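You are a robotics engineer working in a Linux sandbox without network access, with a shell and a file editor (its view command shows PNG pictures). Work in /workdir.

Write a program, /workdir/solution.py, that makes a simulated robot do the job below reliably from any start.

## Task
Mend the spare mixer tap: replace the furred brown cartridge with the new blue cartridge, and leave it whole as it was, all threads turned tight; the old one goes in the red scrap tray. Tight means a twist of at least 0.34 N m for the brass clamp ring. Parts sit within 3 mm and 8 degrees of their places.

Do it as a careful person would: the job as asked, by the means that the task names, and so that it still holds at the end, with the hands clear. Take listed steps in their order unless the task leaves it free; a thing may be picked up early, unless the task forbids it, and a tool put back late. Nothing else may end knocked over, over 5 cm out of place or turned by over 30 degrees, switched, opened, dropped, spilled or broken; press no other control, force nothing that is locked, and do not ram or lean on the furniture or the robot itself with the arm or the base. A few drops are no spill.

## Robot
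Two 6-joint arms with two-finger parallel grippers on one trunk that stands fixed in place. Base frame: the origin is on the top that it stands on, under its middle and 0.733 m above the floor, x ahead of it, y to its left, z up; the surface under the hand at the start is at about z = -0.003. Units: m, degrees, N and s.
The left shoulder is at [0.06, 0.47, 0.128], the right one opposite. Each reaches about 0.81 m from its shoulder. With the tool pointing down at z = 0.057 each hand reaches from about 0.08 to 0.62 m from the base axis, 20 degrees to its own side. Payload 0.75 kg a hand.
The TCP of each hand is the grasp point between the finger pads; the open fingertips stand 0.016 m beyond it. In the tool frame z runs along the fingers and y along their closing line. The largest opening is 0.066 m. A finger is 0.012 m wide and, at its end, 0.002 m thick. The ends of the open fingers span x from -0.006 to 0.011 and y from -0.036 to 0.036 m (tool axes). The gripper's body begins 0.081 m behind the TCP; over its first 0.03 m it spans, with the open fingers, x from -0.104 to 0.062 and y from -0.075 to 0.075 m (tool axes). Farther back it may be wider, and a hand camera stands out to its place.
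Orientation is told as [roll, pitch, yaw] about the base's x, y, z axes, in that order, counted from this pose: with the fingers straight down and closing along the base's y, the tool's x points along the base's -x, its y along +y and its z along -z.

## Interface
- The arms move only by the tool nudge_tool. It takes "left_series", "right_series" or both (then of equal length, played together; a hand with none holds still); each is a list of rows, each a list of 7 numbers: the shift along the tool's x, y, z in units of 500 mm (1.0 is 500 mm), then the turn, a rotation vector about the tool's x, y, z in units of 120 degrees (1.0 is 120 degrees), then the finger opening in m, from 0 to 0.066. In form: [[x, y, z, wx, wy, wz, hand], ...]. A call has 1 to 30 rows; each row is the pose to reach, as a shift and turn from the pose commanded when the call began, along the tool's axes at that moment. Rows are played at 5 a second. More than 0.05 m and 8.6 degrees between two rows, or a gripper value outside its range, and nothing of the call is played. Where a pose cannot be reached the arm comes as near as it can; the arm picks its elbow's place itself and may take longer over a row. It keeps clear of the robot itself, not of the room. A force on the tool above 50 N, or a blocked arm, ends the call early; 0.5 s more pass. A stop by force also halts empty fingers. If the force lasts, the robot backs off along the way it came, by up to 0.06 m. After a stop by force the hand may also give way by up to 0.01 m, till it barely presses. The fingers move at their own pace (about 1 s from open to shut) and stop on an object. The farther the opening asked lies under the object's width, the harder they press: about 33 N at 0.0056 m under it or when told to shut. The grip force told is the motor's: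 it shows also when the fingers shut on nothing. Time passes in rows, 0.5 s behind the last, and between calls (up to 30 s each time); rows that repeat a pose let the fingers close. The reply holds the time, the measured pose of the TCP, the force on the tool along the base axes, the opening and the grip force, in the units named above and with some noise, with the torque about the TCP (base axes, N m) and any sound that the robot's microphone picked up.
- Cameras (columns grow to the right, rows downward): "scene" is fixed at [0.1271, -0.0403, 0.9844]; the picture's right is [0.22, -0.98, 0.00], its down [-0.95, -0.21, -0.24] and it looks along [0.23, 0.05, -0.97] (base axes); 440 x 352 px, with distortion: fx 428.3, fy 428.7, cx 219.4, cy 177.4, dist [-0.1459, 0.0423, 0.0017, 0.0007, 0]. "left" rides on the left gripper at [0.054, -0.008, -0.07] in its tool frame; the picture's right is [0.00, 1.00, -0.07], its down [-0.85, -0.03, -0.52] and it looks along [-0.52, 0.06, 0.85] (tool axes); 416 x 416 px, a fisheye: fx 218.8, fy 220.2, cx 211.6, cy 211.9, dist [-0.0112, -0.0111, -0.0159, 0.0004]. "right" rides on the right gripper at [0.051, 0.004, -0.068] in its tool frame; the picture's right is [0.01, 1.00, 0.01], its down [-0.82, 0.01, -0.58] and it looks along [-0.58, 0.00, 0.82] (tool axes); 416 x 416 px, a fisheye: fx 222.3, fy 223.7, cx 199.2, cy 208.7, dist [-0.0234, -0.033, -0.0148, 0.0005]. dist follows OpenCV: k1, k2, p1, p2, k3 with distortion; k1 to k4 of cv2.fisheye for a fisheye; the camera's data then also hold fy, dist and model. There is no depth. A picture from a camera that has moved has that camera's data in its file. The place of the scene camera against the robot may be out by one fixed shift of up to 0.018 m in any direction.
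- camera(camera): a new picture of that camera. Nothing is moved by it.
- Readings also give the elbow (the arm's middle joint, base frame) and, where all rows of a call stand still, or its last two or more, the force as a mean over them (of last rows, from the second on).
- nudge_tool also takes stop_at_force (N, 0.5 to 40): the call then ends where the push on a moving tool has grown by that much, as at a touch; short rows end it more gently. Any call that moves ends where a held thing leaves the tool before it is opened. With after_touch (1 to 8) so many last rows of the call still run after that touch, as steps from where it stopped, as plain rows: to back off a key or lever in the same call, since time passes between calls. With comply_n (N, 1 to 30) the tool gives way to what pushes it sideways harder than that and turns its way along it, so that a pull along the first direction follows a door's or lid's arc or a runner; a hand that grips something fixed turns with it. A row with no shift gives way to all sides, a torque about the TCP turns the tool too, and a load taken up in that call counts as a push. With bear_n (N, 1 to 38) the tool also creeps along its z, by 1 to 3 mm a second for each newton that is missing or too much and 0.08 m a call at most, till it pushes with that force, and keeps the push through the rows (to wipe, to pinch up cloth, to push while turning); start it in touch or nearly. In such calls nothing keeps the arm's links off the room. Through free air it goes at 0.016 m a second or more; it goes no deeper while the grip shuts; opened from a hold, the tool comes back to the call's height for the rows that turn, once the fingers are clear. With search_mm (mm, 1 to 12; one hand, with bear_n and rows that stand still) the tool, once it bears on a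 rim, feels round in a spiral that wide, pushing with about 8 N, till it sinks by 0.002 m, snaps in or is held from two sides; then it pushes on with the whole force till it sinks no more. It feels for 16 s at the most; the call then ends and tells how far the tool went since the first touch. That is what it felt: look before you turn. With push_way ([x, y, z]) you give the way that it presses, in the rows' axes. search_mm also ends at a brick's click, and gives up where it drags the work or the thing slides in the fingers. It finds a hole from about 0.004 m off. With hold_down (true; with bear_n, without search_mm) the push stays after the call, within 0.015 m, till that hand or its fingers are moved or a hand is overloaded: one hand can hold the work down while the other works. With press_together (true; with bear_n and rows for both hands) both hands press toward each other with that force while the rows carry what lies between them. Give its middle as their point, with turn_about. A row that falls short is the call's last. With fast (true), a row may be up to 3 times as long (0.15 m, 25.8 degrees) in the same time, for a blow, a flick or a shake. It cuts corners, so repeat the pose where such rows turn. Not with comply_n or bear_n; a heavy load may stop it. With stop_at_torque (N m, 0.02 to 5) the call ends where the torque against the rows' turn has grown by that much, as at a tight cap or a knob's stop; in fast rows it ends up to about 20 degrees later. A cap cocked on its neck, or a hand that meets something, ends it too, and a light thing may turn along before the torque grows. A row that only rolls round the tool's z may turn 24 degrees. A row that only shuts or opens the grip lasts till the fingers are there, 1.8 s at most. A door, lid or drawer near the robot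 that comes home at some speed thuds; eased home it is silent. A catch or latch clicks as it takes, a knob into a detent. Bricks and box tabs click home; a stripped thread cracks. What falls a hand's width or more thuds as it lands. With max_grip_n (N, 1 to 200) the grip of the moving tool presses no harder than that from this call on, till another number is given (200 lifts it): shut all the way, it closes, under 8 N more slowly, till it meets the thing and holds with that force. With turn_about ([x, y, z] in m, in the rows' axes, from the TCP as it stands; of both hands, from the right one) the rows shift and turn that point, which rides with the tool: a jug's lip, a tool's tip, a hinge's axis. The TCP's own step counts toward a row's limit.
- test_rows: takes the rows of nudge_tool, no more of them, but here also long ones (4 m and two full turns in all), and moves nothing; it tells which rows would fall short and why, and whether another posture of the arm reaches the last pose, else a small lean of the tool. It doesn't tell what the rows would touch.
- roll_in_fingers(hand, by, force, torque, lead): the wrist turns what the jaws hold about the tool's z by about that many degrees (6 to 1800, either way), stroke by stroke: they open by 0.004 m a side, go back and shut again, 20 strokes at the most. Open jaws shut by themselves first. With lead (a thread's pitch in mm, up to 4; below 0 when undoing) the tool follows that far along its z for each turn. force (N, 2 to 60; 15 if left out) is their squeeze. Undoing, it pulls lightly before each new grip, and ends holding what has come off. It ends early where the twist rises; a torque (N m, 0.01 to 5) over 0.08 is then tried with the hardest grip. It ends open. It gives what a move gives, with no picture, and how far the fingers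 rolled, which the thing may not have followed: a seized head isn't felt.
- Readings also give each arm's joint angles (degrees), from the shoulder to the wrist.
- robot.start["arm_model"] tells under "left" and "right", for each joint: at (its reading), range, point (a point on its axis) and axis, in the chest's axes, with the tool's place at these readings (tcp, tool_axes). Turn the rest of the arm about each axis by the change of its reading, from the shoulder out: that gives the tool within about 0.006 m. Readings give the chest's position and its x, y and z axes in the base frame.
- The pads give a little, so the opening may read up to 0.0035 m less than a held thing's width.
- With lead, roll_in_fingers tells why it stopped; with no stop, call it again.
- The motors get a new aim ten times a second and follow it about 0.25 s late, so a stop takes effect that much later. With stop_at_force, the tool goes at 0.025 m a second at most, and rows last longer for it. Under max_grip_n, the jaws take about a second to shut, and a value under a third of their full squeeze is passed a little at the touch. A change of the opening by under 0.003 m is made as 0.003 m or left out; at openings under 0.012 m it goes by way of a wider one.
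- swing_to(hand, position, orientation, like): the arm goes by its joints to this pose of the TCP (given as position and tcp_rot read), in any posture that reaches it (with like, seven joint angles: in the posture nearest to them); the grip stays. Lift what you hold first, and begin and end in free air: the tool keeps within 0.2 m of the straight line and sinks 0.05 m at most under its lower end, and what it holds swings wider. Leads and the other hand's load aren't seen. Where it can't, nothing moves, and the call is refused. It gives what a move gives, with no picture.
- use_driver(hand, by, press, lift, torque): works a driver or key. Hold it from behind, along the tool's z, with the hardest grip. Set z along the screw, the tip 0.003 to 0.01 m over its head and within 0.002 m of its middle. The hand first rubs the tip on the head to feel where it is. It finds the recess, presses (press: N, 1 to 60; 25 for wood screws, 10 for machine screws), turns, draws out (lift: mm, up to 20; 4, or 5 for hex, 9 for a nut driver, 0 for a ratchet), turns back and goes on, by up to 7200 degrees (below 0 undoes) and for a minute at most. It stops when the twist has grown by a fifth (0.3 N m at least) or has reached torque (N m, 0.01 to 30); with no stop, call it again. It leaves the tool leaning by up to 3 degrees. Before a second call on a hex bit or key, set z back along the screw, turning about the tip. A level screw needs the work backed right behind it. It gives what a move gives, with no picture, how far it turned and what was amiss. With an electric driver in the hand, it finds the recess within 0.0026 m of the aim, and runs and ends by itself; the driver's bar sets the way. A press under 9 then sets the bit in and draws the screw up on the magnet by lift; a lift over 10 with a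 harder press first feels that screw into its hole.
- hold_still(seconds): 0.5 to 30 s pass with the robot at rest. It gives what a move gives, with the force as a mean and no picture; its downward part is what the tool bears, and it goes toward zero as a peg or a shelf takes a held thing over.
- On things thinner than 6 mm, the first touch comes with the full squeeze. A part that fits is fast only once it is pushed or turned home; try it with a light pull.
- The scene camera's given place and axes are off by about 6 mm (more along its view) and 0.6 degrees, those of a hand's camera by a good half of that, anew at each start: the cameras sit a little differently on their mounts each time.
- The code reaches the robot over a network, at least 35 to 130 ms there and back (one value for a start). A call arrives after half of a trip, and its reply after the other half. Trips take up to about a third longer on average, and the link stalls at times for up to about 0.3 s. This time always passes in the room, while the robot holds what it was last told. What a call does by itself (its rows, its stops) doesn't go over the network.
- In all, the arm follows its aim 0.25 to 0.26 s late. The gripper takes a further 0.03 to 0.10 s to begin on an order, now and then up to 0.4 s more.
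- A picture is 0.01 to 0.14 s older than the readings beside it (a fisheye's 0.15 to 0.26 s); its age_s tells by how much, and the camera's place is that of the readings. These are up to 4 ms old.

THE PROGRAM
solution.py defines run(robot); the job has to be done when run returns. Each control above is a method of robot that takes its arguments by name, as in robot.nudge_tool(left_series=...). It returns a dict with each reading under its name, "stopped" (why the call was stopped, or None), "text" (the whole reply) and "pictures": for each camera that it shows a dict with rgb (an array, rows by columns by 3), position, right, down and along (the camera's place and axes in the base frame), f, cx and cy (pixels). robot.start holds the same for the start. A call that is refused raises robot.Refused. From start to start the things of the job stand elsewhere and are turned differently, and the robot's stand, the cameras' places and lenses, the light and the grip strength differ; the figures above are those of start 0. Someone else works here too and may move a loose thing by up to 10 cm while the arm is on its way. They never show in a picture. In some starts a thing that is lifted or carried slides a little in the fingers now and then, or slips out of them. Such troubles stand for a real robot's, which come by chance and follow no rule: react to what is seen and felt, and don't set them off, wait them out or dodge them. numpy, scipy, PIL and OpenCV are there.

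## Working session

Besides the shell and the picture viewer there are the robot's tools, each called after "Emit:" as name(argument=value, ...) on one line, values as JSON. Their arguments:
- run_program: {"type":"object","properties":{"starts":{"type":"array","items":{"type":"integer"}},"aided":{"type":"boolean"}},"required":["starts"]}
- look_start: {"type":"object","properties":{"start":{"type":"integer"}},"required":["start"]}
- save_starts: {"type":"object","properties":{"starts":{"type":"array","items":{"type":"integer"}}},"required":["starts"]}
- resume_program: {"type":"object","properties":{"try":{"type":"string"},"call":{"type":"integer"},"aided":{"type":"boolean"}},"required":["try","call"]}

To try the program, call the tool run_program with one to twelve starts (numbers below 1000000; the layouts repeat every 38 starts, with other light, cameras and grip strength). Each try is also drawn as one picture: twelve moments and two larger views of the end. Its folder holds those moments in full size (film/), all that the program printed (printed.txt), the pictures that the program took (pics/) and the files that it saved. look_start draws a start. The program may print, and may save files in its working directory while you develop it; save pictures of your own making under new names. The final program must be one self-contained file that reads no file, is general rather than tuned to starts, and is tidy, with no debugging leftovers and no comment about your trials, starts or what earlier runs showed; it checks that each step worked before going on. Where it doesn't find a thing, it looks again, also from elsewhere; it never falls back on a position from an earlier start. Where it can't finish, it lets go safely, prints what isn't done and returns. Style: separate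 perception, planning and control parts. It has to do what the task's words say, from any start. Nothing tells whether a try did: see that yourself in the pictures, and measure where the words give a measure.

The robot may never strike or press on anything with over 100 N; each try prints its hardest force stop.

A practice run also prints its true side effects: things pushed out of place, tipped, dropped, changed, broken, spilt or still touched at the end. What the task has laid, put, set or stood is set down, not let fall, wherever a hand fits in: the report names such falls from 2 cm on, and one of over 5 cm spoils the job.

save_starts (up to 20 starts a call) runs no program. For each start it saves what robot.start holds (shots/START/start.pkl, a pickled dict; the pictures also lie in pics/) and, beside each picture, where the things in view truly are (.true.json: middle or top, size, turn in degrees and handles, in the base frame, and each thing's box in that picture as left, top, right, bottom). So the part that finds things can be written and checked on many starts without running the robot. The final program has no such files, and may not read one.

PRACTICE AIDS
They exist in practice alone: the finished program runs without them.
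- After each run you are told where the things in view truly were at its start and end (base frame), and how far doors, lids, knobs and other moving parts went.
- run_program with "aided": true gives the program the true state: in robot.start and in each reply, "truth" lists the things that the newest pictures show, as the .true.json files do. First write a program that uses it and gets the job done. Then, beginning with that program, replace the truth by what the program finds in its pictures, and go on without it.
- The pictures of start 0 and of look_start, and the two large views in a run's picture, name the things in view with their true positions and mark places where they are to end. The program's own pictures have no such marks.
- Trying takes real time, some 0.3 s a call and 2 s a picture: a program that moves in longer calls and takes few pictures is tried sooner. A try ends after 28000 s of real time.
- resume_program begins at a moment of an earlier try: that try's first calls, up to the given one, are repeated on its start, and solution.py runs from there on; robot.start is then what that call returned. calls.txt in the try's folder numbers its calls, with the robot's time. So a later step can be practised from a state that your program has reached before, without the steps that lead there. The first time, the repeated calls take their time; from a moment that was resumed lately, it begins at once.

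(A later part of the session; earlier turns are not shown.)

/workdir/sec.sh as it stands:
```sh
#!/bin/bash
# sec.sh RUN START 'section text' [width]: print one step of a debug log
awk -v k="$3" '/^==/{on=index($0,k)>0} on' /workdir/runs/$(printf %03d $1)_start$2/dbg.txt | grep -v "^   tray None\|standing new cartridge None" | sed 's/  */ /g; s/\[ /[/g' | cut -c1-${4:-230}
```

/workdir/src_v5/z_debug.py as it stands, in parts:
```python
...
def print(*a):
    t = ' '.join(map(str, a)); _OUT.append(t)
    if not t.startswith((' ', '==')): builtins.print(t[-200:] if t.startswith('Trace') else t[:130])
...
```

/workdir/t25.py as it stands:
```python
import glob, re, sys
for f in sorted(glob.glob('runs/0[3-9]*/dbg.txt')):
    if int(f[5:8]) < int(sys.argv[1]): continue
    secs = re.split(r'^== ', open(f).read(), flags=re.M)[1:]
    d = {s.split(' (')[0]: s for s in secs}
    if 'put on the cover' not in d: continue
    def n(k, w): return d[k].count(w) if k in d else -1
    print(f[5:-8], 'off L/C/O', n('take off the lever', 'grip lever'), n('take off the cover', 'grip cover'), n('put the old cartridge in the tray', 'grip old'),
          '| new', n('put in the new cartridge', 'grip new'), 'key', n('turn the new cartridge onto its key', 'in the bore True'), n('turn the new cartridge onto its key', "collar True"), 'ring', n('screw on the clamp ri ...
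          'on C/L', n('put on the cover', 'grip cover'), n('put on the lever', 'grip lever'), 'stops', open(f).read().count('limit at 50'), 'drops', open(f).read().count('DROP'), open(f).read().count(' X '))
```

Emit:
run_program(starts=[114,115,116,117,118,119,120,121,122,123,124,125], aided=true)

```text
start 114: the program ran to its end; ended at 1422 s after 1189 calls; force stops 1, the hardest at 50 N; side effects: none; picture: runs/045_start114/film.png
truly, at the start (base frame, m): new blue cartridge middle [0.331, 0.169, 0.041], turned -8.0 degrees; chrome cover middle [0.375, 0.048, 0.105], turned -85.0 degrees; tap lever middle [0.343, 0.045, 0.146], turned -85.0 degrees; red scrap tray top [0.425, -0.164, 0.011], turned 101.0 degrees; spare mixer tap middle [0.344, 0.045, 0.053], turned -85.0 degrees; mixer work board middle [0.345, 0.045, 0.002], turned -85.0 degrees; red scrap tray middle [0.425, -0.164, 0.019], turned 101.0 degrees; mixer tap leaflet middle [0.62, 0.137, 0.12], turned -82.0 degrees
truly, at the end (base frame, m): chrome cover middle [0.376, 0.047, 0.105], turned -85.0 degrees; tap lever middle [0.344, 0.043, 0.146], turned -84.0 degrees; furred brown cartridge middle [0.428, -0.164, 0.045], turned -105.0 degrees; red scrap tray top [0.426, -0.164, 0.011], turned 101.0 degrees; blue pyjama top middle [0.366, 0.607, 0.033], its own corners (two of the hem, then the upper outer ends) [[0.377, 0.529, 0.003], [0.363, 0.6, 0.003], [0.46, 0.665, 0.002], [0.294, 0.546, 0.002]], the middle of its top edge [0.381, 0.693, 0.006], 21% lying open; red scrap tray middle [0.426, -0.164, 0.019], turned 101.0 degrees; pyjama basket middle [0.375, 0.605, 0.039], turned 5.0 degrees; spare mixer tap middle [0.346, 0.044, 0.053], turned -85.0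 degrees; mixer work board middle [0.345, 0.045, 0.002], turned -85.0 degrees
The cartridge is replaced and the tap is whole again.

start 115: the program ran to its end; ended at 1307 s after 1143 calls; force stops 1, the hardest at 50 N; side effects: none; picture: runs/045_start115/film.png
truly, at the start (base frame, m): new blue cartridge middle [0.302, 0.168, 0.035], turned -95.0 degrees; chrome cover middle [0.364, -0.015, 0.098], turned -96.0 degrees; tap lever middle [0.332, -0.012, 0.138], turned -96.0 degrees; red scrap tray top [0.406, -0.226, 0.006], turned -165.0 degrees; spare mixer tap middle [0.334, -0.012, 0.047], turned -96.0 degrees; red scrap tray middle [0.406, -0.226, 0.012], turned -165.0 degrees; mixer work board middle [0.33, -0.005, -0.003], turned -86.0 degrees; mixer tap leaflet middle [0.62, 0.064, 0.125], turned -85.0 degrees
truly, at the end (base frame, m): brass clamp ring middle [0.362, -0.019, 0.098], turned -157.0 degrees; chrome cover middle [0.362, -0.019, 0.098], turned -97.0 degrees; tap lever middle [0.331, -0.015, 0.138], turned -97.0 degrees; furred brown cartridge middle [0.404, -0.227, 0.039], turned -53.0 degrees; red scrap tray top [0.406, -0.226, 0.006], turned -165.0 degrees; blue pyjama top middle [0.358, 0.556, 0.029], its own corners (two of the hem, then the upper outer ends) [[0.369, 0.478, -0.002], [0.355, 0.549, -0.002], [0.453, 0.613, -0.002], [0.286, 0.496, -0.002]], the middle of its top edge [0.375, 0.642, 0.002], 21% lying open; red scrap tray middle [0.406, -0.226, 0.012], turned -165.0 degrees; pyjama basket middle [0.368, 0.554, 0.037], turned 4.0 degrees; spare mixer tap middle [0.332, -0.015, 0.047], turned -97.0 degrees
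The cartridge is replaced and the tap is whole again.

start 116: the program ran to its end; ended at 1357 s after 829 calls; force stops 0; side effects: none; picture: runs/045_start116/film.png
truly, at the start (base frame, m): new blue cartridge middle [0.304, 0.251, 0.038], turned 81.0 degrees; chrome cover middle [0.327, 0.063, 0.102], turned -89.0 degrees; tap lever middle [0.295, 0.063, 0.144], turned -89.0 degrees; red scrap tray top [0.329, -0.144, 0.008], turned 82.0 degrees; spare mixer tap middle [0.296, 0.063, 0.05], turned -89.0 degrees; red scrap tray middle [0.329, -0.144, 0.015], turned 82.0 degrees; mixer work board middle [0.288, 0.07, -0.001], turned -98.0 degrees; mixer tap leaflet middle [0.572, -0.003, 0.129], turned -98.0 degrees
truly, at the end (base frame, m): new blue cartridge middle [0.305, 0.251, 0.038], turned 95.0 degrees; brass clamp ring middle [0.243, 0.296, 0.016], turned 161.0 degrees; chrome cover middle [0.379, 0.206, 0.022], turned -90.0 degrees; tap lever middle [0.206, 0.209, 0.02], turned -90.0 degrees; furred brown cartridge middle [0.33, -0.148, 0.042], turned -43.0 degrees; red scrap tray top [0.329, -0.147, 0.008], turned 84.0 degrees; red scrap tray middle [0.329, -0.147, 0.015], turned 84.0 degrees; spare mixer tap middle [0.297, 0.062, 0.05], turned -89.0 degrees; blue pyjama top middle [0.44, 0.612, 0.031], its own corners (two of the hem, then the upper outer ends) [[0.433, 0.533, 0.001], [0.435, 0.606, 0.001], [0.544, 0.646, 0.0], [0.356, 0.569, 0.0]], the middle of its top edge [0.475, 0.692, 0.004], 21% lying open; mixer work board middle [0.288, 0.07, -0.001], turned -98.0 degrees; pyjama basket middle [0.449, 0.608, 0.04], turned -8.0 degrees
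DROP old cartridge at [ -0.3 -58.3 117.8] y7.8 t1.5 
Note: old cartridge dropped.
DROP new cartridge at [-18.7 184.5  42.3] y169.3 t0.1 
Note: new cartridge dropped.
Stopped because the new cartridge was not found. Not done: put in the new cartridge, turn the new cartridge onto its key, screw on

start 117: the program ran to its end; ended at 1375 s after 1170 calls; force stops 1, the hardest at 50 N; side effects: none; picture: runs/045_start117/film.png
truly, at the start (base frame, m): new blue cartridge middle [0.438, 0.096, 0.037], turned -170.0 degrees; chrome cover middle [0.374, -0.015, 0.098], turned -97.0 degrees; tap lever middle [0.343, -0.011, 0.138], turned -97.0 degrees; red scrap tray top [0.429, -0.218, 0.008], turned 91.0 degrees; spare mixer tap middle [0.345, -0.011, 0.048], turned -97.0 degrees; mixer work board middle [0.337, 0.011, -0.001], turned -85.0 degrees; red scrap tray middle [0.429, -0.218, 0.015], turned 91.0 degrees; mixer tap leaflet middle [0.631, 0.063, 0.125], turned -86.0 degrees
truly, at the end (base frame, m): new blue cartridge middle [0.369, -0.024, 0.106], turned -100.0 degrees; brass clamp ring middle [0.37, -0.024, 0.098], turned -110.0 degrees; chrome cover middle [0.37, -0.024, 0.098], turned -101.0 degrees; tap lever middle [0.339, -0.018, 0.138], turned -101.0 degrees; furred brown cartridge middle [0.431, -0.218, 0.041], turned -57.0 degrees; red scrap tray top [0.429, -0.218, 0.008], turned 91.0 degrees; blue pyjama top middle [0.363, 0.573, 0.03], its own corners (two of the hem, then the upper outer ends) [[0.374, 0.494, 0.0], [0.36, 0.566, 0.0], [0.457, 0.63, 0.0], [0.291, 0.512, 0.0]], the middle of its top edge [0.379, 0.659, 0.004], 21% lying open; red scrap tray middle [0.429, -0.218, 0.015], turned 91.0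 degrees; pyjama basket middle [0.373, 0.571, 0.04], turned 5.0 degrees; spare mixer tap middle [0.34, -0.018, 0.048], turned -101.0 degrees
The cartridge is replaced and the tap is whole again.

start 118: the program ran to its end; ended at 1550 s after 1453 calls; force stops 0; side effects: none; picture: runs/045_start118/film.png
truly, at the start (base frame, m): new blue cartridge middle [0.447, 0.139, 0.042], turned 73.0 degrees; chrome cover middle [0.312, -0.012, 0.109], turned -115.0 degrees; tap lever middle [0.281, 0.003, 0.153], turned -115.0 degrees; red scrap tray top [0.279, -0.259, 0.009], turned 84.0 degrees; spare mixer tap middle [0.283, 0.002, 0.054], turned -115.0 degrees; red scrap tray middle [0.279, -0.259, 0.016], turned 84.0 degrees; mixer work board middle [0.27, -0.021, 0.002], turned -104.0 degrees; mixer tap leaflet middle [0.558, -0.064, 0.132], turned -101.0 degrees
truly, at the end (base frame, m): new blue cartridge middle [0.311, -0.016, 0.118], turned -116.0 degrees; brass clamp ring middle [0.311, -0.017, 0.109], turned -59.0 degrees; chrome cover middle [0.311, -0.017, 0.109], turned -117.0 degrees; tap lever middle [0.281, -0.002, 0.153], turned -116.0 degrees; furred brown cartridge middle [0.278, -0.258, 0.046], turned -45.0 degrees; red scrap tray top [0.279, -0.259, 0.009], turned 84.0 degrees; red scrap tray middle [0.279, -0.259, 0.016], turned 84.0 degrees; blue pyjama top middle [0.472, 0.504, 0.033], its own corners (two of the hem, then the upper outer ends) [[0.458, 0.426, 0.003], [0.467, 0.498, 0.003], [0.58, 0.528, 0.002], [0.385, 0.469, 0.002]], the middle of its top edge [0.515, 0.58, 0.006], 21% lying open; pyjama basket middle [0.481, 0.499, 0.038], turned -14.0 degrees; spare mixer tap middle [0.282, -0.002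, 0.054], turned -117.0 degrees; mixer work board middle [0.27, -0.021, 0.002], turned -104.0 degrees
The cartridge is replaced and the tap is whole again.

start 119: the program ran to its end; ended at 1408 s after 1155 calls; force stops 0; side effects: none; picture: runs/045_start119/film.png
truly, at the start (base frame, m): new blue cartridge middle [0.386, 0.253, 0.042], turned -17.0 degrees; chrome cover middle [0.32, 0.059, 0.107], turned -89.0 degrees; tap lever middle [0.287, 0.058, 0.149], turned -89.0 degrees; red scrap tray top [0.356, -0.174, 0.01], turned -97.0 degrees; spare mixer tap middle [0.288, 0.058, 0.054], turned -89.0 degrees; mixer work board middle [0.28, 0.039, 0.002], turned -88.0 degrees; red scrap tray middle [0.356, -0.174, 0.018], turned -97.0 degrees; mixer tap leaflet middle [0.582, 0.058, 0.127], turned -87.0 degrees
truly, at the end (base frame, m): chrome cover middle [0.322, 0.062, 0.107], turned -88.0 degrees; tap lever middle [0.289, 0.06, 0.149], turned -87.0 degrees; furred brown cartridge middle [0.355, -0.174, 0.046], turned -75.0 degrees; red scrap tray top [0.356, -0.174, 0.01], turned -97.0 degrees; red scrap tray middle [0.356, -0.174, 0.018], turned -97.0 degrees; blue pyjama top middle [0.334, 0.599, 0.033], its own corners (two of the hem, then the upper outer ends) [[0.341, 0.52, 0.002], [0.33, 0.592, 0.002], [0.431, 0.651, 0.002], [0.259, 0.542, 0.002]], the middle of its top edge [0.354, 0.684, 0.006], 21% lying open; pyjama basket middle [0.343, 0.596, 0.04], turned 2.0 degrees; spare mixer tap middle [0.29, 0.06, 0.054], turned -87.0 degrees; mixer work board middle [0.28, 0.039, 0.002], turned -88.0 degrees
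The cartridge is replaced and the tap is whole again.

start 120: the program ran to its end; ended at 1546 s after 1381 calls; force stops 3, the hardest at 50 N; side effects: none; picture: runs/045_start120/film.png
truly, at the start (base frame, m): new blue cartridge middle [0.443, 0.14, 0.037], turned -10.0 degrees; chrome cover middle [0.335, 0.003, 0.104], turned -93.0 degrees; tap lever middle [0.301, 0.004, 0.147], turned -93.0 degrees; red scrap tray top [0.373, -0.23, 0.004], turned 115.0 degrees; spare mixer tap middle [0.303, 0.004, 0.049], turned -93.0 degrees; red scrap tray middle [0.373, -0.23, 0.011], turned 115.0 degrees; mixer work board middle [0.306, -0.008, -0.004], turned -90.0 degrees; mixer tap leaflet middle [0.581, -0.019, 0.116], turned -89.0 degrees
truly, at the end (base frame, m): chrome cover middle [0.336, 0.001, 0.104], turned -93.0 degrees; tap lever middle [0.302, 0.002, 0.147], turned -91.0 degrees; furred brown cartridge middle [0.367, -0.231, 0.041], turned -48.0 degrees; red scrap tray top [0.373, -0.231, 0.004], turned 115.0 degrees; red scrap tray middle [0.373, -0.231, 0.011], turned 115.0 degrees; blue pyjama top middle [0.377, 0.55, 0.028], its own corners (two of the hem, then the upper outer ends) [[0.381, 0.47, -0.003], [0.373, 0.543, -0.003], [0.475, 0.599, -0.003], [0.3, 0.495, -0.003]], the middle of its top edge [0.4, 0.634, 0.001], 21% lying open; pyjama basket middle [0.386, 0.547, 0.035], turned 0.0 degrees; spare mixer tap middle [0.303, 0.003, 0.049], turned -93.0 degrees
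The cartridge is replaced and the tap is whole again.

start 121: the program ran to its end; ended at 889 s after 718 calls; force stops 0; side effects: none; picture: runs/045_start121/film.png
truly, at the start (base frame, m): new blue cartridge middle [0.324, 0.188, 0.039], turned -117.0 degrees; chrome cover middle [0.369, 0.012, 0.1], turned -79.0 degrees; tap lever middle [0.339, 0.006, 0.14], turned -79.0 degrees; red scrap tray top [0.422, -0.178, 0.01], turned 87.0 degrees; spare mixer tap middle [0.34, 0.007, 0.05], turned -79.0 degrees; mixer work board middle [0.336, 0.021, 0.002], turned -85.0 degrees; red scrap tray middle [0.422, -0.178, 0.017], turned 87.0 degrees; mixer tap leaflet middle [0.606, 0.071, 0.129], turned -83.0 degrees
truly, at the end (base frame, m): new blue cartridge middle [0.37, 0.014, 0.116], turned -79.0 degrees; brass clamp ring middle [0.384, 0.246, 0.017], turned 164.0 degrees; chrome cover middle [0.406, 0.155, 0.023], turned -90.0 degrees; tap lever middle [0.237, 0.135, 0.022], turned -91.0 degrees; furred brown cartridge middle [0.423, -0.18, 0.043], turned -50.0 degrees; red scrap tray top [0.423, -0.178, 0.01], turned 87.0 degrees; blue pyjama top middle [0.353, 0.584, 0.034], its own corners (two of the hem, then the upper outer ends) [[0.365, 0.505, 0.003], [0.35, 0.576, 0.003], [0.447, 0.642, 0.003], [0.282, 0.522, 0.003]], the middle of its top edge [0.368, 0.67, 0.007], 21% lying open; pyjama basket middle [0.363, 0.581, 0.043], turned 5.0 degrees; red scrap tray middle [0.423, -0.178, 0.017], turned 87.0 degrees; spare mixer tap middle [0.341, 0.007, 0.05], turned -78.0 degrees
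Stopped because the fingers did not find the cartridge's collar. Not done: turn the new cartridge onto its key, screw on the clamp

start 122: the program ran to its end; ended at 1302 s after 1168 calls; force stops 0; side effects: none; picture: runs/045_start122/film.png
truly, at the start (base frame, m): new blue cartridge middle [0.399, 0.103, 0.037], turned 75.0 degrees; chrome cover middle [0.289, -0.048, 0.102], turned -111.0 degrees; tap lever middle [0.259, -0.037, 0.144], turned -111.0 degrees; red scrap tray top [0.267, -0.282, 0.006], turned 63.0 degrees; blue pyjama top middle [0.469, 0.471, 0.029], its own corners (two of the hem, then the upper outer ends) [[0.453, 0.393, -0.001], [0.464, 0.465, -0.001], [0.577, 0.493, -0.001], [0.381, 0.437, -0.001]], the middle of its top edge [0.513, 0.546, 0.003], 21% lying open; pyjama basket middle [0.477, 0.465, 0.034], turned -15.0 degrees; mixer tap leaflet middle [0.52, -0.119, 0.135], turned -105.0 degrees; spare mixer tap middle [0.26, -0.037, 0.049], turned -111.0 degrees; red scrap tray middle [0.267, -0.282, 0.013], turned 63.0 degrees; mixer work board middle [0.259, -0.051, -0.002], turned -105.0 degrees
truly, at the end (base frame, m): new blue cartridge middle [0.291, -0.053, 0.11], turned 69.0 degrees; brass clamp ring middle [0.291, -0.053, 0.102], turned 105.0 degrees; chrome cover middle [0.291, -0.053, 0.102], turned -117.0 degrees; tap lever middle [0.261, -0.04, 0.144], turned -113.0 degrees; furred brown cartridge middle [0.266, -0.283, 0.041], turned -56.0 degrees; red scrap tray top [0.267, -0.282, 0.006], turned 63.0 degrees; red scrap tray middle [0.267, -0.282, 0.013], turned 63.0 degrees; blue pyjama top middle [0.469, 0.471, 0.029], its own corners (two of the hem, then the upper outer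 ends) [[0.453, 0.393, -0.001], [0.464, 0.465, -0.001], [0.577, 0.493, -0.001], [0.381, 0.437, -0.001]], the middle of its top edge [0.513, 0.546, 0.003], 21% lying open; pyjama basket middle [0.477, 0.465, 0.034], turned -15.0 degrees; mixer tap leaflet middle [0.52, -0.119, 0.135], turned -105.0 degrees; spare mixer tap middle [0.262, -0.041, 0.049], turned -112.0 degrees; mixer work board middle [0.259, -0.051, -0.002], turned -105.0 degrees
The cartridge is replaced and the tap is whole again.

start 123: the program ran to its end; ended at 1359 s after 1138 calls; force stops 0; side effects: none; picture: runs/045_start123/film.png
truly, at the start (base frame, m): new blue cartridge middle [0.43, 0.238, 0.034], turned 172.0 degrees; chrome cover middle [0.318, 0.02, 0.1], turned -105.0 degrees; tap lever middle [0.286, 0.028, 0.141], turned -105.0 degrees; red scrap tray top [0.375, -0.163, 0.004], turned -80.0 degrees; spare mixer tap middle [0.287, 0.028, 0.046], turned -105.0 degrees; red scrap tray middle [0.375, -0.163, 0.011], turned -80.0 degrees; mixer work board middle [0.289, 0.05, -0.005], turned -88.0 degrees; mixer tap leaflet middle [0.582, 0.017, 0.119], turned -84.0 degrees
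truly, at the end (base frame, m): chrome cover middle [0.318, 0.019, 0.1], turned -105.0 degrees; tap lever middle [0.286, 0.028, 0.141], turned -105.0 degrees; furred brown cartridge middle [0.374, -0.164, 0.039], turned -47.0 degrees; red scrap tray top [0.375, -0.163, 0.004], turned -80.0 degrees; red scrap tray middle [0.375, -0.163, 0.011], turned -80.0 degrees; blue pyjama top middle [0.337, 0.611, 0.027], its own corners (two of the hem, then the upper outer ends) [[0.345, 0.532, -0.004], [0.334, 0.604, -0.004], [0.434, 0.664, -0.004], [0.263, 0.553, -0.004]], the middle of its top edge [0.357, 0.696, 0.0], 21% lying open; pyjama basket middle [0.347, 0.608, 0.032], turned 2.0 degrees; mixer work board middle [0.289, 0.05, -0.005], turned -88.0 degrees; spare mixer tap middle [0.288, 0.027, 0.046], turned -105.0 degrees
The cartridge is replaced and the tap is whole again.

start 124: the program ran to its end; ended at 1372 s after 1213 calls; force stops 0; side effects: none; picture: runs/045_start124/film.png
truly, at the start (base frame, m): new blue cartridge middle [0.288, 0.196, 0.042], turned -64.0 degrees; chrome cover middle [0.356, -0.022, 0.107], turned -88.0 degrees; tap lever middle [0.323, -0.022, 0.148], turned -88.0 degrees; red scrap tray top [0.411, -0.227, 0.011], turned 97.0 degrees; spare mixer tap middle [0.324, -0.022, 0.054], turned -88.0 degrees; mixer work board middle [0.323, -0.004, 0.003], turned -83.0 degrees; red scrap tray middle [0.411, -0.227, 0.018], turned 97.0 degrees; mixer tap leaflet middle [0.601, 0.078, 0.141], turned -85.0 degrees
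truly, at the end (base frame, m): new blue cartridge middle [0.356, -0.022, 0.115], turned -86.0 degrees; brass clamp ring middle [0.356, -0.022, 0.106], turned -16.0 degrees; chrome cover middle [0.356, -0.022, 0.107], turned -82.0 degrees; tap lever middle [0.324, -0.022, 0.148], turned -89.0 degrees; furred brown cartridge middle [0.409, -0.227, 0.046], turned -56.0 degrees; red scrap tray top [0.411, -0.227, 0.011], turned 97.0 degrees; blue pyjama top middle [0.327, 0.559, 0.035], its own corners (two of the hem, then the upper outer ends) [[0.341, 0.481, 0.004], [0.324, 0.552, 0.004], [0.419, 0.62, 0.004], [0.257, 0.495, 0.004]], the middle of its top edge [0.34, 0.645, 0.008], 21% lying open; pyjama basket middle [0.337, 0.557, 0.04], turned 7.0 degrees; red scrap tray middle [0.411, -0.227, 0.018], turned 97.0 degrees; spare mixer tap middle [0.325, -0.022, 0.054], turned -89.0 degrees
The cartridge is replaced and the tap is whole again.

start 125: the program ran to its end; ended at 1352 s after 1124 calls; force stops 0; side effects: none; picture: runs/045_start125/film.png
truly, at the start (base frame, m): new blue cartridge middle [0.484, 0.183, 0.037], turned 165.0 degrees; chrome cover middle [0.377, 0.1, 0.098], turned -89.0 degrees; tap lever middle [0.346, 0.099, 0.138], turned -89.0 degrees; red scrap tray top [0.395, -0.136, 0.008], turned 94.0 degrees; spare mixer tap middle [0.347, 0.099, 0.048], turned -89.0 degrees; red scrap tray middle [0.395, -0.136, 0.015], turned 94.0 degrees; mixer work board middle [0.348, 0.099, -0.001], turned -89.0 degrees; mixer tap leaflet middle [0.623, 0.067, 0.122], turned -88.0 degrees
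truly, at the end (base frame, m): chrome cover middle [0.378, 0.098, 0.098], turned -88.0 degrees; tap lever middle [0.347, 0.097, 0.138], turned -88.0 degrees; furred brown cartridge middle [0.396, -0.135, 0.041], turned -105.0 degrees; red scrap tray top [0.396, -0.136, 0.008], turned 94.0 degrees; red scrap tray middle [0.396, -0.136, 0.015], turned 94.0 degrees; spare mixer tap middle [0.348, 0.098, 0.048], turned -89.0 degrees; mixer work board middle [0.348, 0.099, -0.001], turned -89.0 degrees; blue pyjama top middle [0.41, 0.658, 0.03], its own corners (two of the hem, then the upper outer ends) [[0.416, 0.579, 0.0], [0.407, 0.651, -0.001], [0.508, 0.709, -0.001], [0.334, 0.602, -0.001]], the middle of its top edge [0.432, 0.743, 0.003], 21% lying open; pyjama basket middle [0.42, 0.655, 0.035], turned 1.0 degrees
The cartridge is replaced and the tap is whole again.
```

```bash
cd /workdir; ./sec.sh 45 116 'put in the new' 200 | head -50
```

```text
== put in the new cartridge (call 700, t 1041.2, cpu 53)
 look#76 c706 l d[0.7 0. -0.1][-0.2 -0.1 -0. ] tap[-0.6 -1.5]0.3 [92 95]/[92 101] 
 still new cartridge True [-17.8 183.5 0.3] y-13.9 t0.3 TRUE [-19.3 183.2 -0.5] y170 t0 0.52
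 PICK left new cartridge spin 15 slant 0 [40.6 5.7 121.3 2.6 53.2 44.3]
 look#77 c711 l d[-0.3 0.8 -0.7][0.1 -0.1 0.1] tap[0.4 -0.4]-0.2 [51 46]/[65 49] 
 still new cartridge True [-19. 183.8 -0.1] y-12.2 t0.1 TRUE [-19.3 183.2 -0.5] y170 t0 0.59
 look#78 c714 l d[0.8 0.1 -0.5][0. -0.2 0. ] tap[0.4 -0.1]-0.2 [45 37]/[69 37] 
 still new cartridge True [-19.5 183.7 -0.2] y-11.5 t0.2 TRUE [-19.3 183.2 -0.5] y170 t0 0.65
 slide c730 True n13 r0.33 to 20 xs[-0.3 0.2] dev1.7 el-0.0: 38.3/0.0 33.8/0.0 29.2/0.1 24.1/0.0 19.9/0.1 F[-2.5, 4.3, 4.2]
 look#79 c732 l d[0.6 0.2 -0.1][-0. -0.1 0.1] tap[0. 0.]0.0 [26 26]/[29 26] 
 still new cartridge True [-19.2 184.1 -0.5] y-10.9 t0.2 TRUE [-19.3 183.2 -0.5] y170 t0 0.61
 grip new cartridge True w29.4 ratio 0.951 TRUE [-19.3 183.2 -0.5] y170 t0
 slot [-19.2 184.1 -0.5] y169.1 t0.2 TRUE [-19.3 183.2 -0.5] y170 t0
 !! call 739 t=1087.6 stopped in row 6 (left hand): the held thing left the tool; the commanded pose is now the measured one
DROP new cartridge at [-18.7 184.5 42.3] y169.3 t0.1 
Note: new cartridge dropped.
 look#80 c746 l d[-0.6 -1.8 0.7][-0.3 -0. -0.2] tap[0.1 0.3]0.1 [115 40]/[115 42] 
 look#81 c749 l d[-1. 1.4 -0.9][0.2 0.1 -0.1] tap[0.3 -0.3]-0.1 [56 61]/[58 64] 
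 new [-19.7 183.7 0.1] y-8.0 t0.1 TRUE [-19.3 183.2 -0.5] y-176 t0 0.56 0.55
 look#82 c753 l d[-0.1 -1. 0.9][-0. 0.2 -0. ] tap[-0.9 0.4]0.1 [115 91]/[122 92] 
 look#83 c757 l d[-0.6 -0. -0.5][0. 0. 0.1] tap[-0. -0.3]-0.1 [79 81]/[79 84] 
 new [-18.6 184.1 0.1] y1.9 t0.0 TRUE [-19.3 183.2 -0.5] y-176 t0 0.60 0.60
 MOVE SHORT c760 [368.4 -31.4 200.3] [1.1 -0. 13.1] [0.7 -1.4 -0.1] q [55.5 35.1 44.9 -1.1 96. 1.6] lead [0.3 -0.8 -2.2 -0.5 0.9 -0.1] time: 1144.5 left_position: [0.2632, 0.3566, 0.2945] left_tcp_rot
 look#84 c762 r d[0.3 -0.5 1.3][0.2 -0.1 -0.3] tap[0.1 0. ]-0.0 [109 62]/[111 67] 
 tray ('[-1.8 -204.2 0. ] y80.6 t0.0', array([54., 51.])) [-2.7 -203.2 10.7]
 look#85 c768 l d[-0.5 -0.4 1.2][0.1 0.1 -0.1] tap[0.5 0.5]-0.2 [91 53]/[100 53] 
 look#86 c773 r d[0.1 0.3 -1.3][-0.1 0. -0.1] tap[0. 0.]0.0 [33 80]/[37 80] 
 tray ('[-1.6 -204.7 0. ] y80.8 t0.0', array([54., 51.])) [-2.7 -203.2 10.7]
 look#87 c776 r d[0.2 -0.4 -0.4][-0.2 -0.2 0.1] tap[0. 0.]0.0 [33 99]/[33 109] 
 new [-20.3 183.4 0. ] y-11.9 t0.1 TRUE [-19.3 183.2 -0.5] y-176 t0 0.42 0.42
 still lever True [-82.2 142. -1. ] y0.2 t0.1 TRUE [-84.7 143.6 0. ] y-1 t0 0.42
 still cover True [52.1 140.5 0.6] y-0.9 t0.7 TRUE [51.7 138.3 -0.5] y-1 t0 0.52
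 still clamp ring True [-80. 227.4 -0.1] y-63.1 t0.0 TRUE [-78.6 227.9 0. ] y-110 t0 0.72
 still old cartridge True [-0.3 -204.5 4.4] y132.6 t0.3 TRUE [-1.8 -204.2 3.4] y46 t0 0.41 0.41
 changed
 look#88 c781 l d[0.4 0.1 0.1][-0.1 -0.1 -0. ] tap[0. -0.2]0.1 [103 80]/[126 81] 
 new [-19.6 184.2 0.2] y-7.7 t0.1 TRUE [-19.3 183.2 -0.5] y-176 t0 0.58 0.58
 look#89 c784 l d[0.4 1. -0.7][0.1 0. 0. ] tap[-1.1 0.2]0.1 [124 69]/[147 70] 
 new [-18.8 184.4 -0. ] y-8.9 t0.2 TRUE [-19.3 183.2 -0.5] y-176 t0 0.62 0.64
 ONTAP #89 new cartridge -> None 0.14 TRUE [-19.3 183.2 -0.5] y-176 t0
 look#90 c787 l d[1. -0.3 -0.2][-0. -0.3 -0.1] tap[0.4 -0.5]0.1 [112 40]/[112 42] 
 look#91 c790 l d[-1.1 1.4 -0.3][0. 0. 0.1] tap[0.2 -0.3]-0.0 [54 60]/[58 65] 
 new [-18.7 183.6 0.1] y-8.3 t0.1 TRUE [-19.3 183.2 -0.5] y-176 t0 0.58 0.58
 look#92 c794 l d[0.2 -1.5 0.7][0. 0.2 0. ] tap[-0.7 0.2]-0.0 [114 91]/[123 92] 
 look#93 c798 l d[-0.8 0.2 -0.5][0.1 0. 0. ] tap[0.5 -0.1]0.0 [78 83]/[78 84] 
 new [-18.3 184.2 -0. ] y1.6 t0.2 TRUE [-19.3 183.2 -0.5] y-176 t0 0.61 0.61
 MOVE SHORT c801 [368.4 -31.4 200.3] [1.8 -0.2 13. ] [0.8 -1.4 -0. ] q [55.5 35.1 44.7 -0.9 96.2 1.5] lead [0.2 -0.8 -2.2 -0.5 0.8 -0.3] time: 1270.1 left_position: [0.2622, 0.3552, 0.2942] left_tcp_r
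 look#94 c803 r d[-0. 0.1 2.1][0.4 -0. 0. ] tap[0.1 0.1]-0.2 [109 61]/[112 66] 
 tray ('[-1.5 -204.2 0. ] y80.7 t0.0', array([54., 51.])) [-2.7 -203.2 10.7]
 look#95 c809 l d[-0.6 -0.5 1. ][0.1 0.2 -0. ] tap[0.6 0.7]-0.2 [94 53]/[101 53] 
```

```bash
cd /workdir && ./sec.sh 45 121 'turn the new' 200 | head -40; python t25.py 45
```

```text
== turn the new cartridge onto its key (call 630, t 804.6, cpu 32)
 look#60 c636 l d[-1. -1.6 -0.1][-0.1 -0. 0. ] tap[-0.7 0.5]0.0 [137 65]/[139 65] 
 slide c642 True n5 r0.55 to 149 xs[-0.3 0.1] dev2.2 el1.1: 173.9/0.0 166.5/0.0 157.9/-0.2 153.0/-0.1 144.9/-0.6 F[-11.9, 19.4, -6.5]
 look#61 c644 l d[-0.4 0.1 -0. ][-0.1 0. 0. ] tap[-0.1 0.1]-0.0 [119 60]/[123 60] 
 settle n11 [-0.1 0.4]
 slide c665 True n10 r0.55 to 101 xs[-0.3 -0.1] dev1.7 el0.6: 118.5/-0.3 113.6/-0.1 104.6/-0.6 103.4/-0.3 98.4/-0.6 F[-15.2, 23.4, -6.6]
 look#62 c667 l d[-0.1 0. 0.2][0. -0. -0.] tap[0.1 -0.1]0.0 [99 47]/[100 47] 
 look#63 c670 l d[0.2 0.1 0.1][0. 0. -0.1] tap[-0.1 -0. ]0.0 [99 49]/[101 49] 
 inspect new cartridge True dz7.4 y164.9 0.56 TRUE [-1.2 0. 76.9] y-15 t2
 look#64 c675 l d[-0.5 -0.1 -0.2][-0.1 0. -0.3] tap[-0. -0.1]0.0 [104 45]/[106 45] 
 slide c677 True n2 r0.55 to 103 xs[-0.3 -0.1] dev1.2 el-0.2: 101.0/-3.1 103.5/-2.9 F[8.4, -13.9, -0.5]
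 grip cartridge in the bore True w28.1 ratio 0.948 TRUE [-1.2 0. 76.9] y-15 t2
 roll 15 True yaw -56.9 T0.18 z124.5 lead[-0. -1.8 -0.3 -0. -0. 0.9]
 look#65 c685 l d[0.3 0.1 0.5][0. -0. 0.1] tap[-0. -0.]-0.0 [99 48]/[101 48] 
 inspect new cartridge True dz8.4 y179.2 0.55 TRUE [-1.2 0. 77.9] y-1 t2
 look#66 c690 l d[-0. -0. -0.][0.1 0. 0. ] tap[-0.1 -0. ]0.0 [98 49]/[99 49] 
 slide c696 True n6 r0.55 to 115 xs[-0.2 -0.1] dev1.5 el-0.4: 110.1/-2.6 111.9/-2.7 112.0/-2.9 112.4/-3.2 120.3/-2.5 F[17.8, -27.8, 6.3]
 settle n15 [-1.7 0.9]
 grip cartridge's collar False w10.2 ratio 0.496 TRUE [-1.2 0. 77.9] y-1 t2
Stopped because the fingers did not find the cartridge's collar. Not done: turn the new cartridge onto its key, screw on the clamp ring, put on the cover, put on the lever, see that the old cartridge 
 END calls 718 pics 67 t 889.3
045_start114 off L/C/O 1 1 3 | new 1 key 1 1 ring 7 on C/L 1 1 stops 1 drops 0 0
045_start115 off L/C/O 1 1 2 | new 1 key 1 1 ring 6 on C/L 1 1 stops 1 drops 0 0
045_start117 off L/C/O 1 1 1 | new 1 key 1 1 ring 7 on C/L 1 1 stops 1 drops 0 0
045_start118 off L/C/O 1 1 2 | new 1 key 1 1 ring 6 on C/L 1 1 stops 0 drops 0 0
045_start119 off L/C/O 1 1 2 | new 1 key 1 2 ring 6 on C/L 1 1 stops 0 drops 0 0
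045_start120 off L/C/O 1 1 2 | new 1 key 3 5 ring 7 on C/L 1 1 stops 3 drops 0 0
045_start122 off L/C/O 1 1 1 | new 1 key 1 1 ring 5 on C/L 1 1 stops 0 drops 0 0
045_start123 off L/C/O 1 1 2 | new 1 key 1 1 ring 6 on C/L 1 1 stops 0 drops 0 0
045_start124 off L/C/O 1 1 2 | new 1 key 1 1 ring 6 on C/L 1 1 stops 0 drops 0 0
045_start125 off L/C/O 1 1 1 | new 1 key 1 1 ring 6 on C/L 1 1 stops 0 drops 0 0
```

```bash
cd /workdir && ./sec.sh 45 120 'turn the new' 220 | grep -v "look#\|settle" | grep -v "slide.*True" | head -60; ./sec.sh 45 119 'turn the new' 220 | grep -v "look#\|settle" | grep -v "slide.*True"
```

```text
== turn the new cartridge onto its key (call 622, t 798.2, cpu 33)
 inspect new cartridge True dz4.3 y178.8 0.47 TRUE [-0.6 -0.3 73.1] y-89 t1
 grip cartridge's collar True w20.9 ratio 0.930 TRUE [-0.6 -0.3 73.1] y-89 t1
 !! call 699 t=862.1 stopped (left hand): the force on the tool passed its limit at 50 N (the readings are from after the stop); the commanded pose is now the measured one
 slide c699 False n17 r0.54 to 91 xs[-0.3 0. ] dev0.6 el0.8: 114.1/1.2 114.1/1.4 114.0/1.7 114.0/1.9 113.8/2.1 113.8/2.4 113.6/2.7 113.7/2.9 113.7/3.1 113.8/0.0 F[4.1, -5.0, 4.0]
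 inspect new cartridge True dz3.5 y179.5 0.53 TRUE [-0.6 -0.3 73.1] y-89 t1
 grip cartridge's collar True w21.2 ratio 0.943 TRUE [-0.6 -0.3 73.1] y-89 t1
 !! call 731 t=888.3 stopped (left hand): the force on the tool passed its limit at 50 N (the readings are from after the stop); the commanded pose is now the measured one
 slide c731 False n17 r0.54 to 84 xs[-0.3 -0. ] dev0.2 el0.7: 107.7/1.2 107.7/1.4 107.7/1.6 107.7/1.9 107.6/2.1 107.6/2.4 107.6/2.7 107.6/2.9 107.6/3.2 107.8/0.0 F[5.2, -8.2, 5.4]
 inspect new cartridge True dz3.8 y177.4 0.53 TRUE [-0.6 0.6 73.1] y-89 t1
 grip cartridge in the bore True w31.0 ratio 0.956 TRUE [-0.6 0.6 73.1] y-89 t1
 roll 7 True yaw -59.5 T0.11 z120.9 lead[0. -1.7 -0.3 0.1 -0. 0.5]
 inspect new cartridge True dz4.0 y-174.5 0.47 TRUE [-0.6 0.6 73.1] y-82 t1
 grip cartridge's collar True w21.2 ratio 0.943 TRUE [-0.6 0.6 73.1] y-82 t1
 !! call 793 t=938.8 stopped (left hand): the force on the tool passed its limit at 50 N (the readings are from after the stop); the commanded pose is now the measured one
 slide c793 False n18 r0.54 to 89 xs[-0.2 -0.1] dev0.3 el0.5: 112.2/1.1 112.2/1.4 112.2/1.6 112.1/1.9 112.1/2.1 112.1/2.3 112.1/2.5 112.0/2.9 112.0/3.1 112.2/0.0 F[2.0, -3.8, 4.1]
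 inspect new cartridge True dz3.4 y-171.9 0.52 TRUE [-0.6 0.6 73.1] y-82 t2
 grip cartridge in the bore True w31.0 ratio 0.956 TRUE [-0.6 0.6 73.1] y-82 t2
 roll -12 True yaw -58.9 T0.11 z124.2 lead[-0. -1.6 -0.3 0. 0.1 -0.5]
 inspect new cartridge True dz3.7 y174.0 0.49 TRUE [-1.5 0.6 73.1] y-94 t2
 grip cartridge's collar True w21.2 ratio 0.943 TRUE [-1.5 0.6 73.1] y-94 t2
 slide c866 False n16 r0.54 to 85 xs[-0.1 -0.2] dev0.9 el1.0: 108.3/0.7 108.3/0.9 108.3/1.2 108.3/1.5 108.3/1.9 108.3/2.1 108.2/2.5 108.1/2.7 107.9/2.9 107.9/3.1 F[13.1, -23.2, 38.2]
 inspect new cartridge True dz3.5 y172.6 0.52 TRUE [-0.6 0.6 73.1] y-96 t0
 grip cartridge in the bore True w31.0 ratio 0.956 TRUE [-0.6 0.6 73.1] y-96 t0
 roll -83 True yaw -58.7 T0.1 z123.6 lead[0. -1.4 -0.5 0.2 -0.5 -0.6]
 inspect new cartridge True dz3.7 y89.8 0.46 TRUE [-0.6 -0.3 73.1] y-179 t2
 grip cartridge's collar True w21.2 ratio 0.943 TRUE [-0.6 -0.3 73.1] y-179 t2
 slide c930 False n18 r0.54 to 88 xs[-0.2 -0. ] dev1.2 el1.1: 107.5/1.1 107.6/1.3 107.6/1.5 107.6/1.9 107.5/2.1 107.1/2.3 107.0/2.6 106.9/2.9 106.7/3.2 106.7/3.4 F[5.0, -4.1, 31.7]
 inspect new cartridge True dz-0.0 y89.5 0.54 TRUE [-0.6 -0.3 69.4] y-178 t0
== turn the new cartridge onto its key (call 616, t 807.0, cpu 33)
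 inspect new cartridge True dz12.9 y-106.5 0.57 TRUE [-0.7 0.9 82.7] y74 t1
 grip cartridge in the bore True w29.9 ratio 0.947 TRUE [-0.7 0.9 82.7] y74 t1
 roll -74 True yaw -55.0 T0.36 z136.8 lead[0.2 -1.3 -0.4 0.1 -0.1 -1.3]
 inspect new cartridge True dz11.9 y-177.6 0.53 TRUE [1.1 -1.1 81.7] y2 t1
 grip cartridge's collar True w20.4 ratio 0.932 TRUE [1.1 -1.1 81.7] y2 t1
 slide c703 False n17 r0.48 to 93 xs[-0.1 0.1] dev0.9 el1.0: 116.5/1.5 115.9/1.7 112.8/1.7 112.8/1.9 112.7/2.1 112.5/2.4 112.0/2.6 110.3/2.8 109.2/3.0 108.8/3.3 F[4.5, -7.1, 33.8]
 inspect new cartridge True dz3.6 y-178.5 0.56 TRUE [0.2 -0.1 74.1] y2 t2
 grip cartridge's collar True w20.4 ratio 0.932 TRUE [0.2 -0.1 74.1] y2 t2
 slide c733 False n15 r0.48 to 86 xs[-0.1 0.1] dev0.7 el0.7: 109.3/1.1 109.3/1.3 109.3/1.5 109.3/1.7 109.2/2.0 109.1/2.2 108.6/2.4 107.9/2.7 106.6/2.9 106.1/3.2 F[4.9, -10.7, 33.6]
 inspect new cartridge True dz0.8 y-178.8 0.55 TRUE [0.2 -0.1 70.3] y2 t1
```

```bash
cd /workdir && cat > t27.py <<'E'
# final true state per run from the last truths logged
import glob, pickle, sys, numpy as np
for f in sorted(glob.glob(f'runs/{int(sys.argv[1]):03d}_*/dbg.pkl')):
    D = pickle.load(open(f,'rb')); T = {}; hist=[]
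    k0 = D['states'].get('screw on the clamp ring',(1e9,))[0]
    for e in D['log']:
        T.update(e['truth'])
        if e['call']>k0-12 and 'new blue cartridge' in e['truth'] and 'spare mixer tap' in T:
            t=T['spare mixer tap']; s=sum(t['size'])/.42; c=e['truth']['new blue cartridge']
            v=(round((c['centre'][2]-c['size'][2]/2-t['foot_top_z'][0])/s*1000,1), c['tilt'], (c['yaw']-t['yaw']+90)%180-90)
            if not hist or hist[-1]!=v: hist.append(v)
    print(f[5:-8], hist[:2], hist[-1:])
E
python t27.py 45
```

```text
045_start114 [(69.8, 1, 2.0), (69.8, 0, 2.0)] [(69.8, 0, 2.0)]
045_start115 [(70.2, 0, 0.0), (70.2, 0, -1.0)] [(70.2, 0, 0.0)]
045_start116 [] []
045_start117 [(69.8, 0, 1.0)] [(69.8, 0, 1.0)]
045_start118 [(69.8, 0, 1.0), (69.8, 1, 1.0)] [(69.8, 0, 1.0)]
045_start119 [(70.3, 1, 2.0), (70.3, 1, 1.0)] [(70.3, 0, 1.0)]
045_start120 [(69.4, 0, 2.0), (69.4, 0, 1.0)] [(69.4, 0, 1.0)]
045_start121 [] []
045_start122 [(69.7, 0, 1.0), (70.6, 0, 1.0)] [(69.7, 0, 1.0)]
045_start123 [(70.8, 1, -1.0), (70.8, 0, -1.0)] [(70.8, 0, -1.0)]
045_start124 [(70.0, 0, 3.0), (71.0, 0, 3.0)] [(70.0, 0, 3.0)]
045_start125 [(69.8, 0, -1.0), (69.8, 0, -2.0)] [(69.8, 0, -2.0)]
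```

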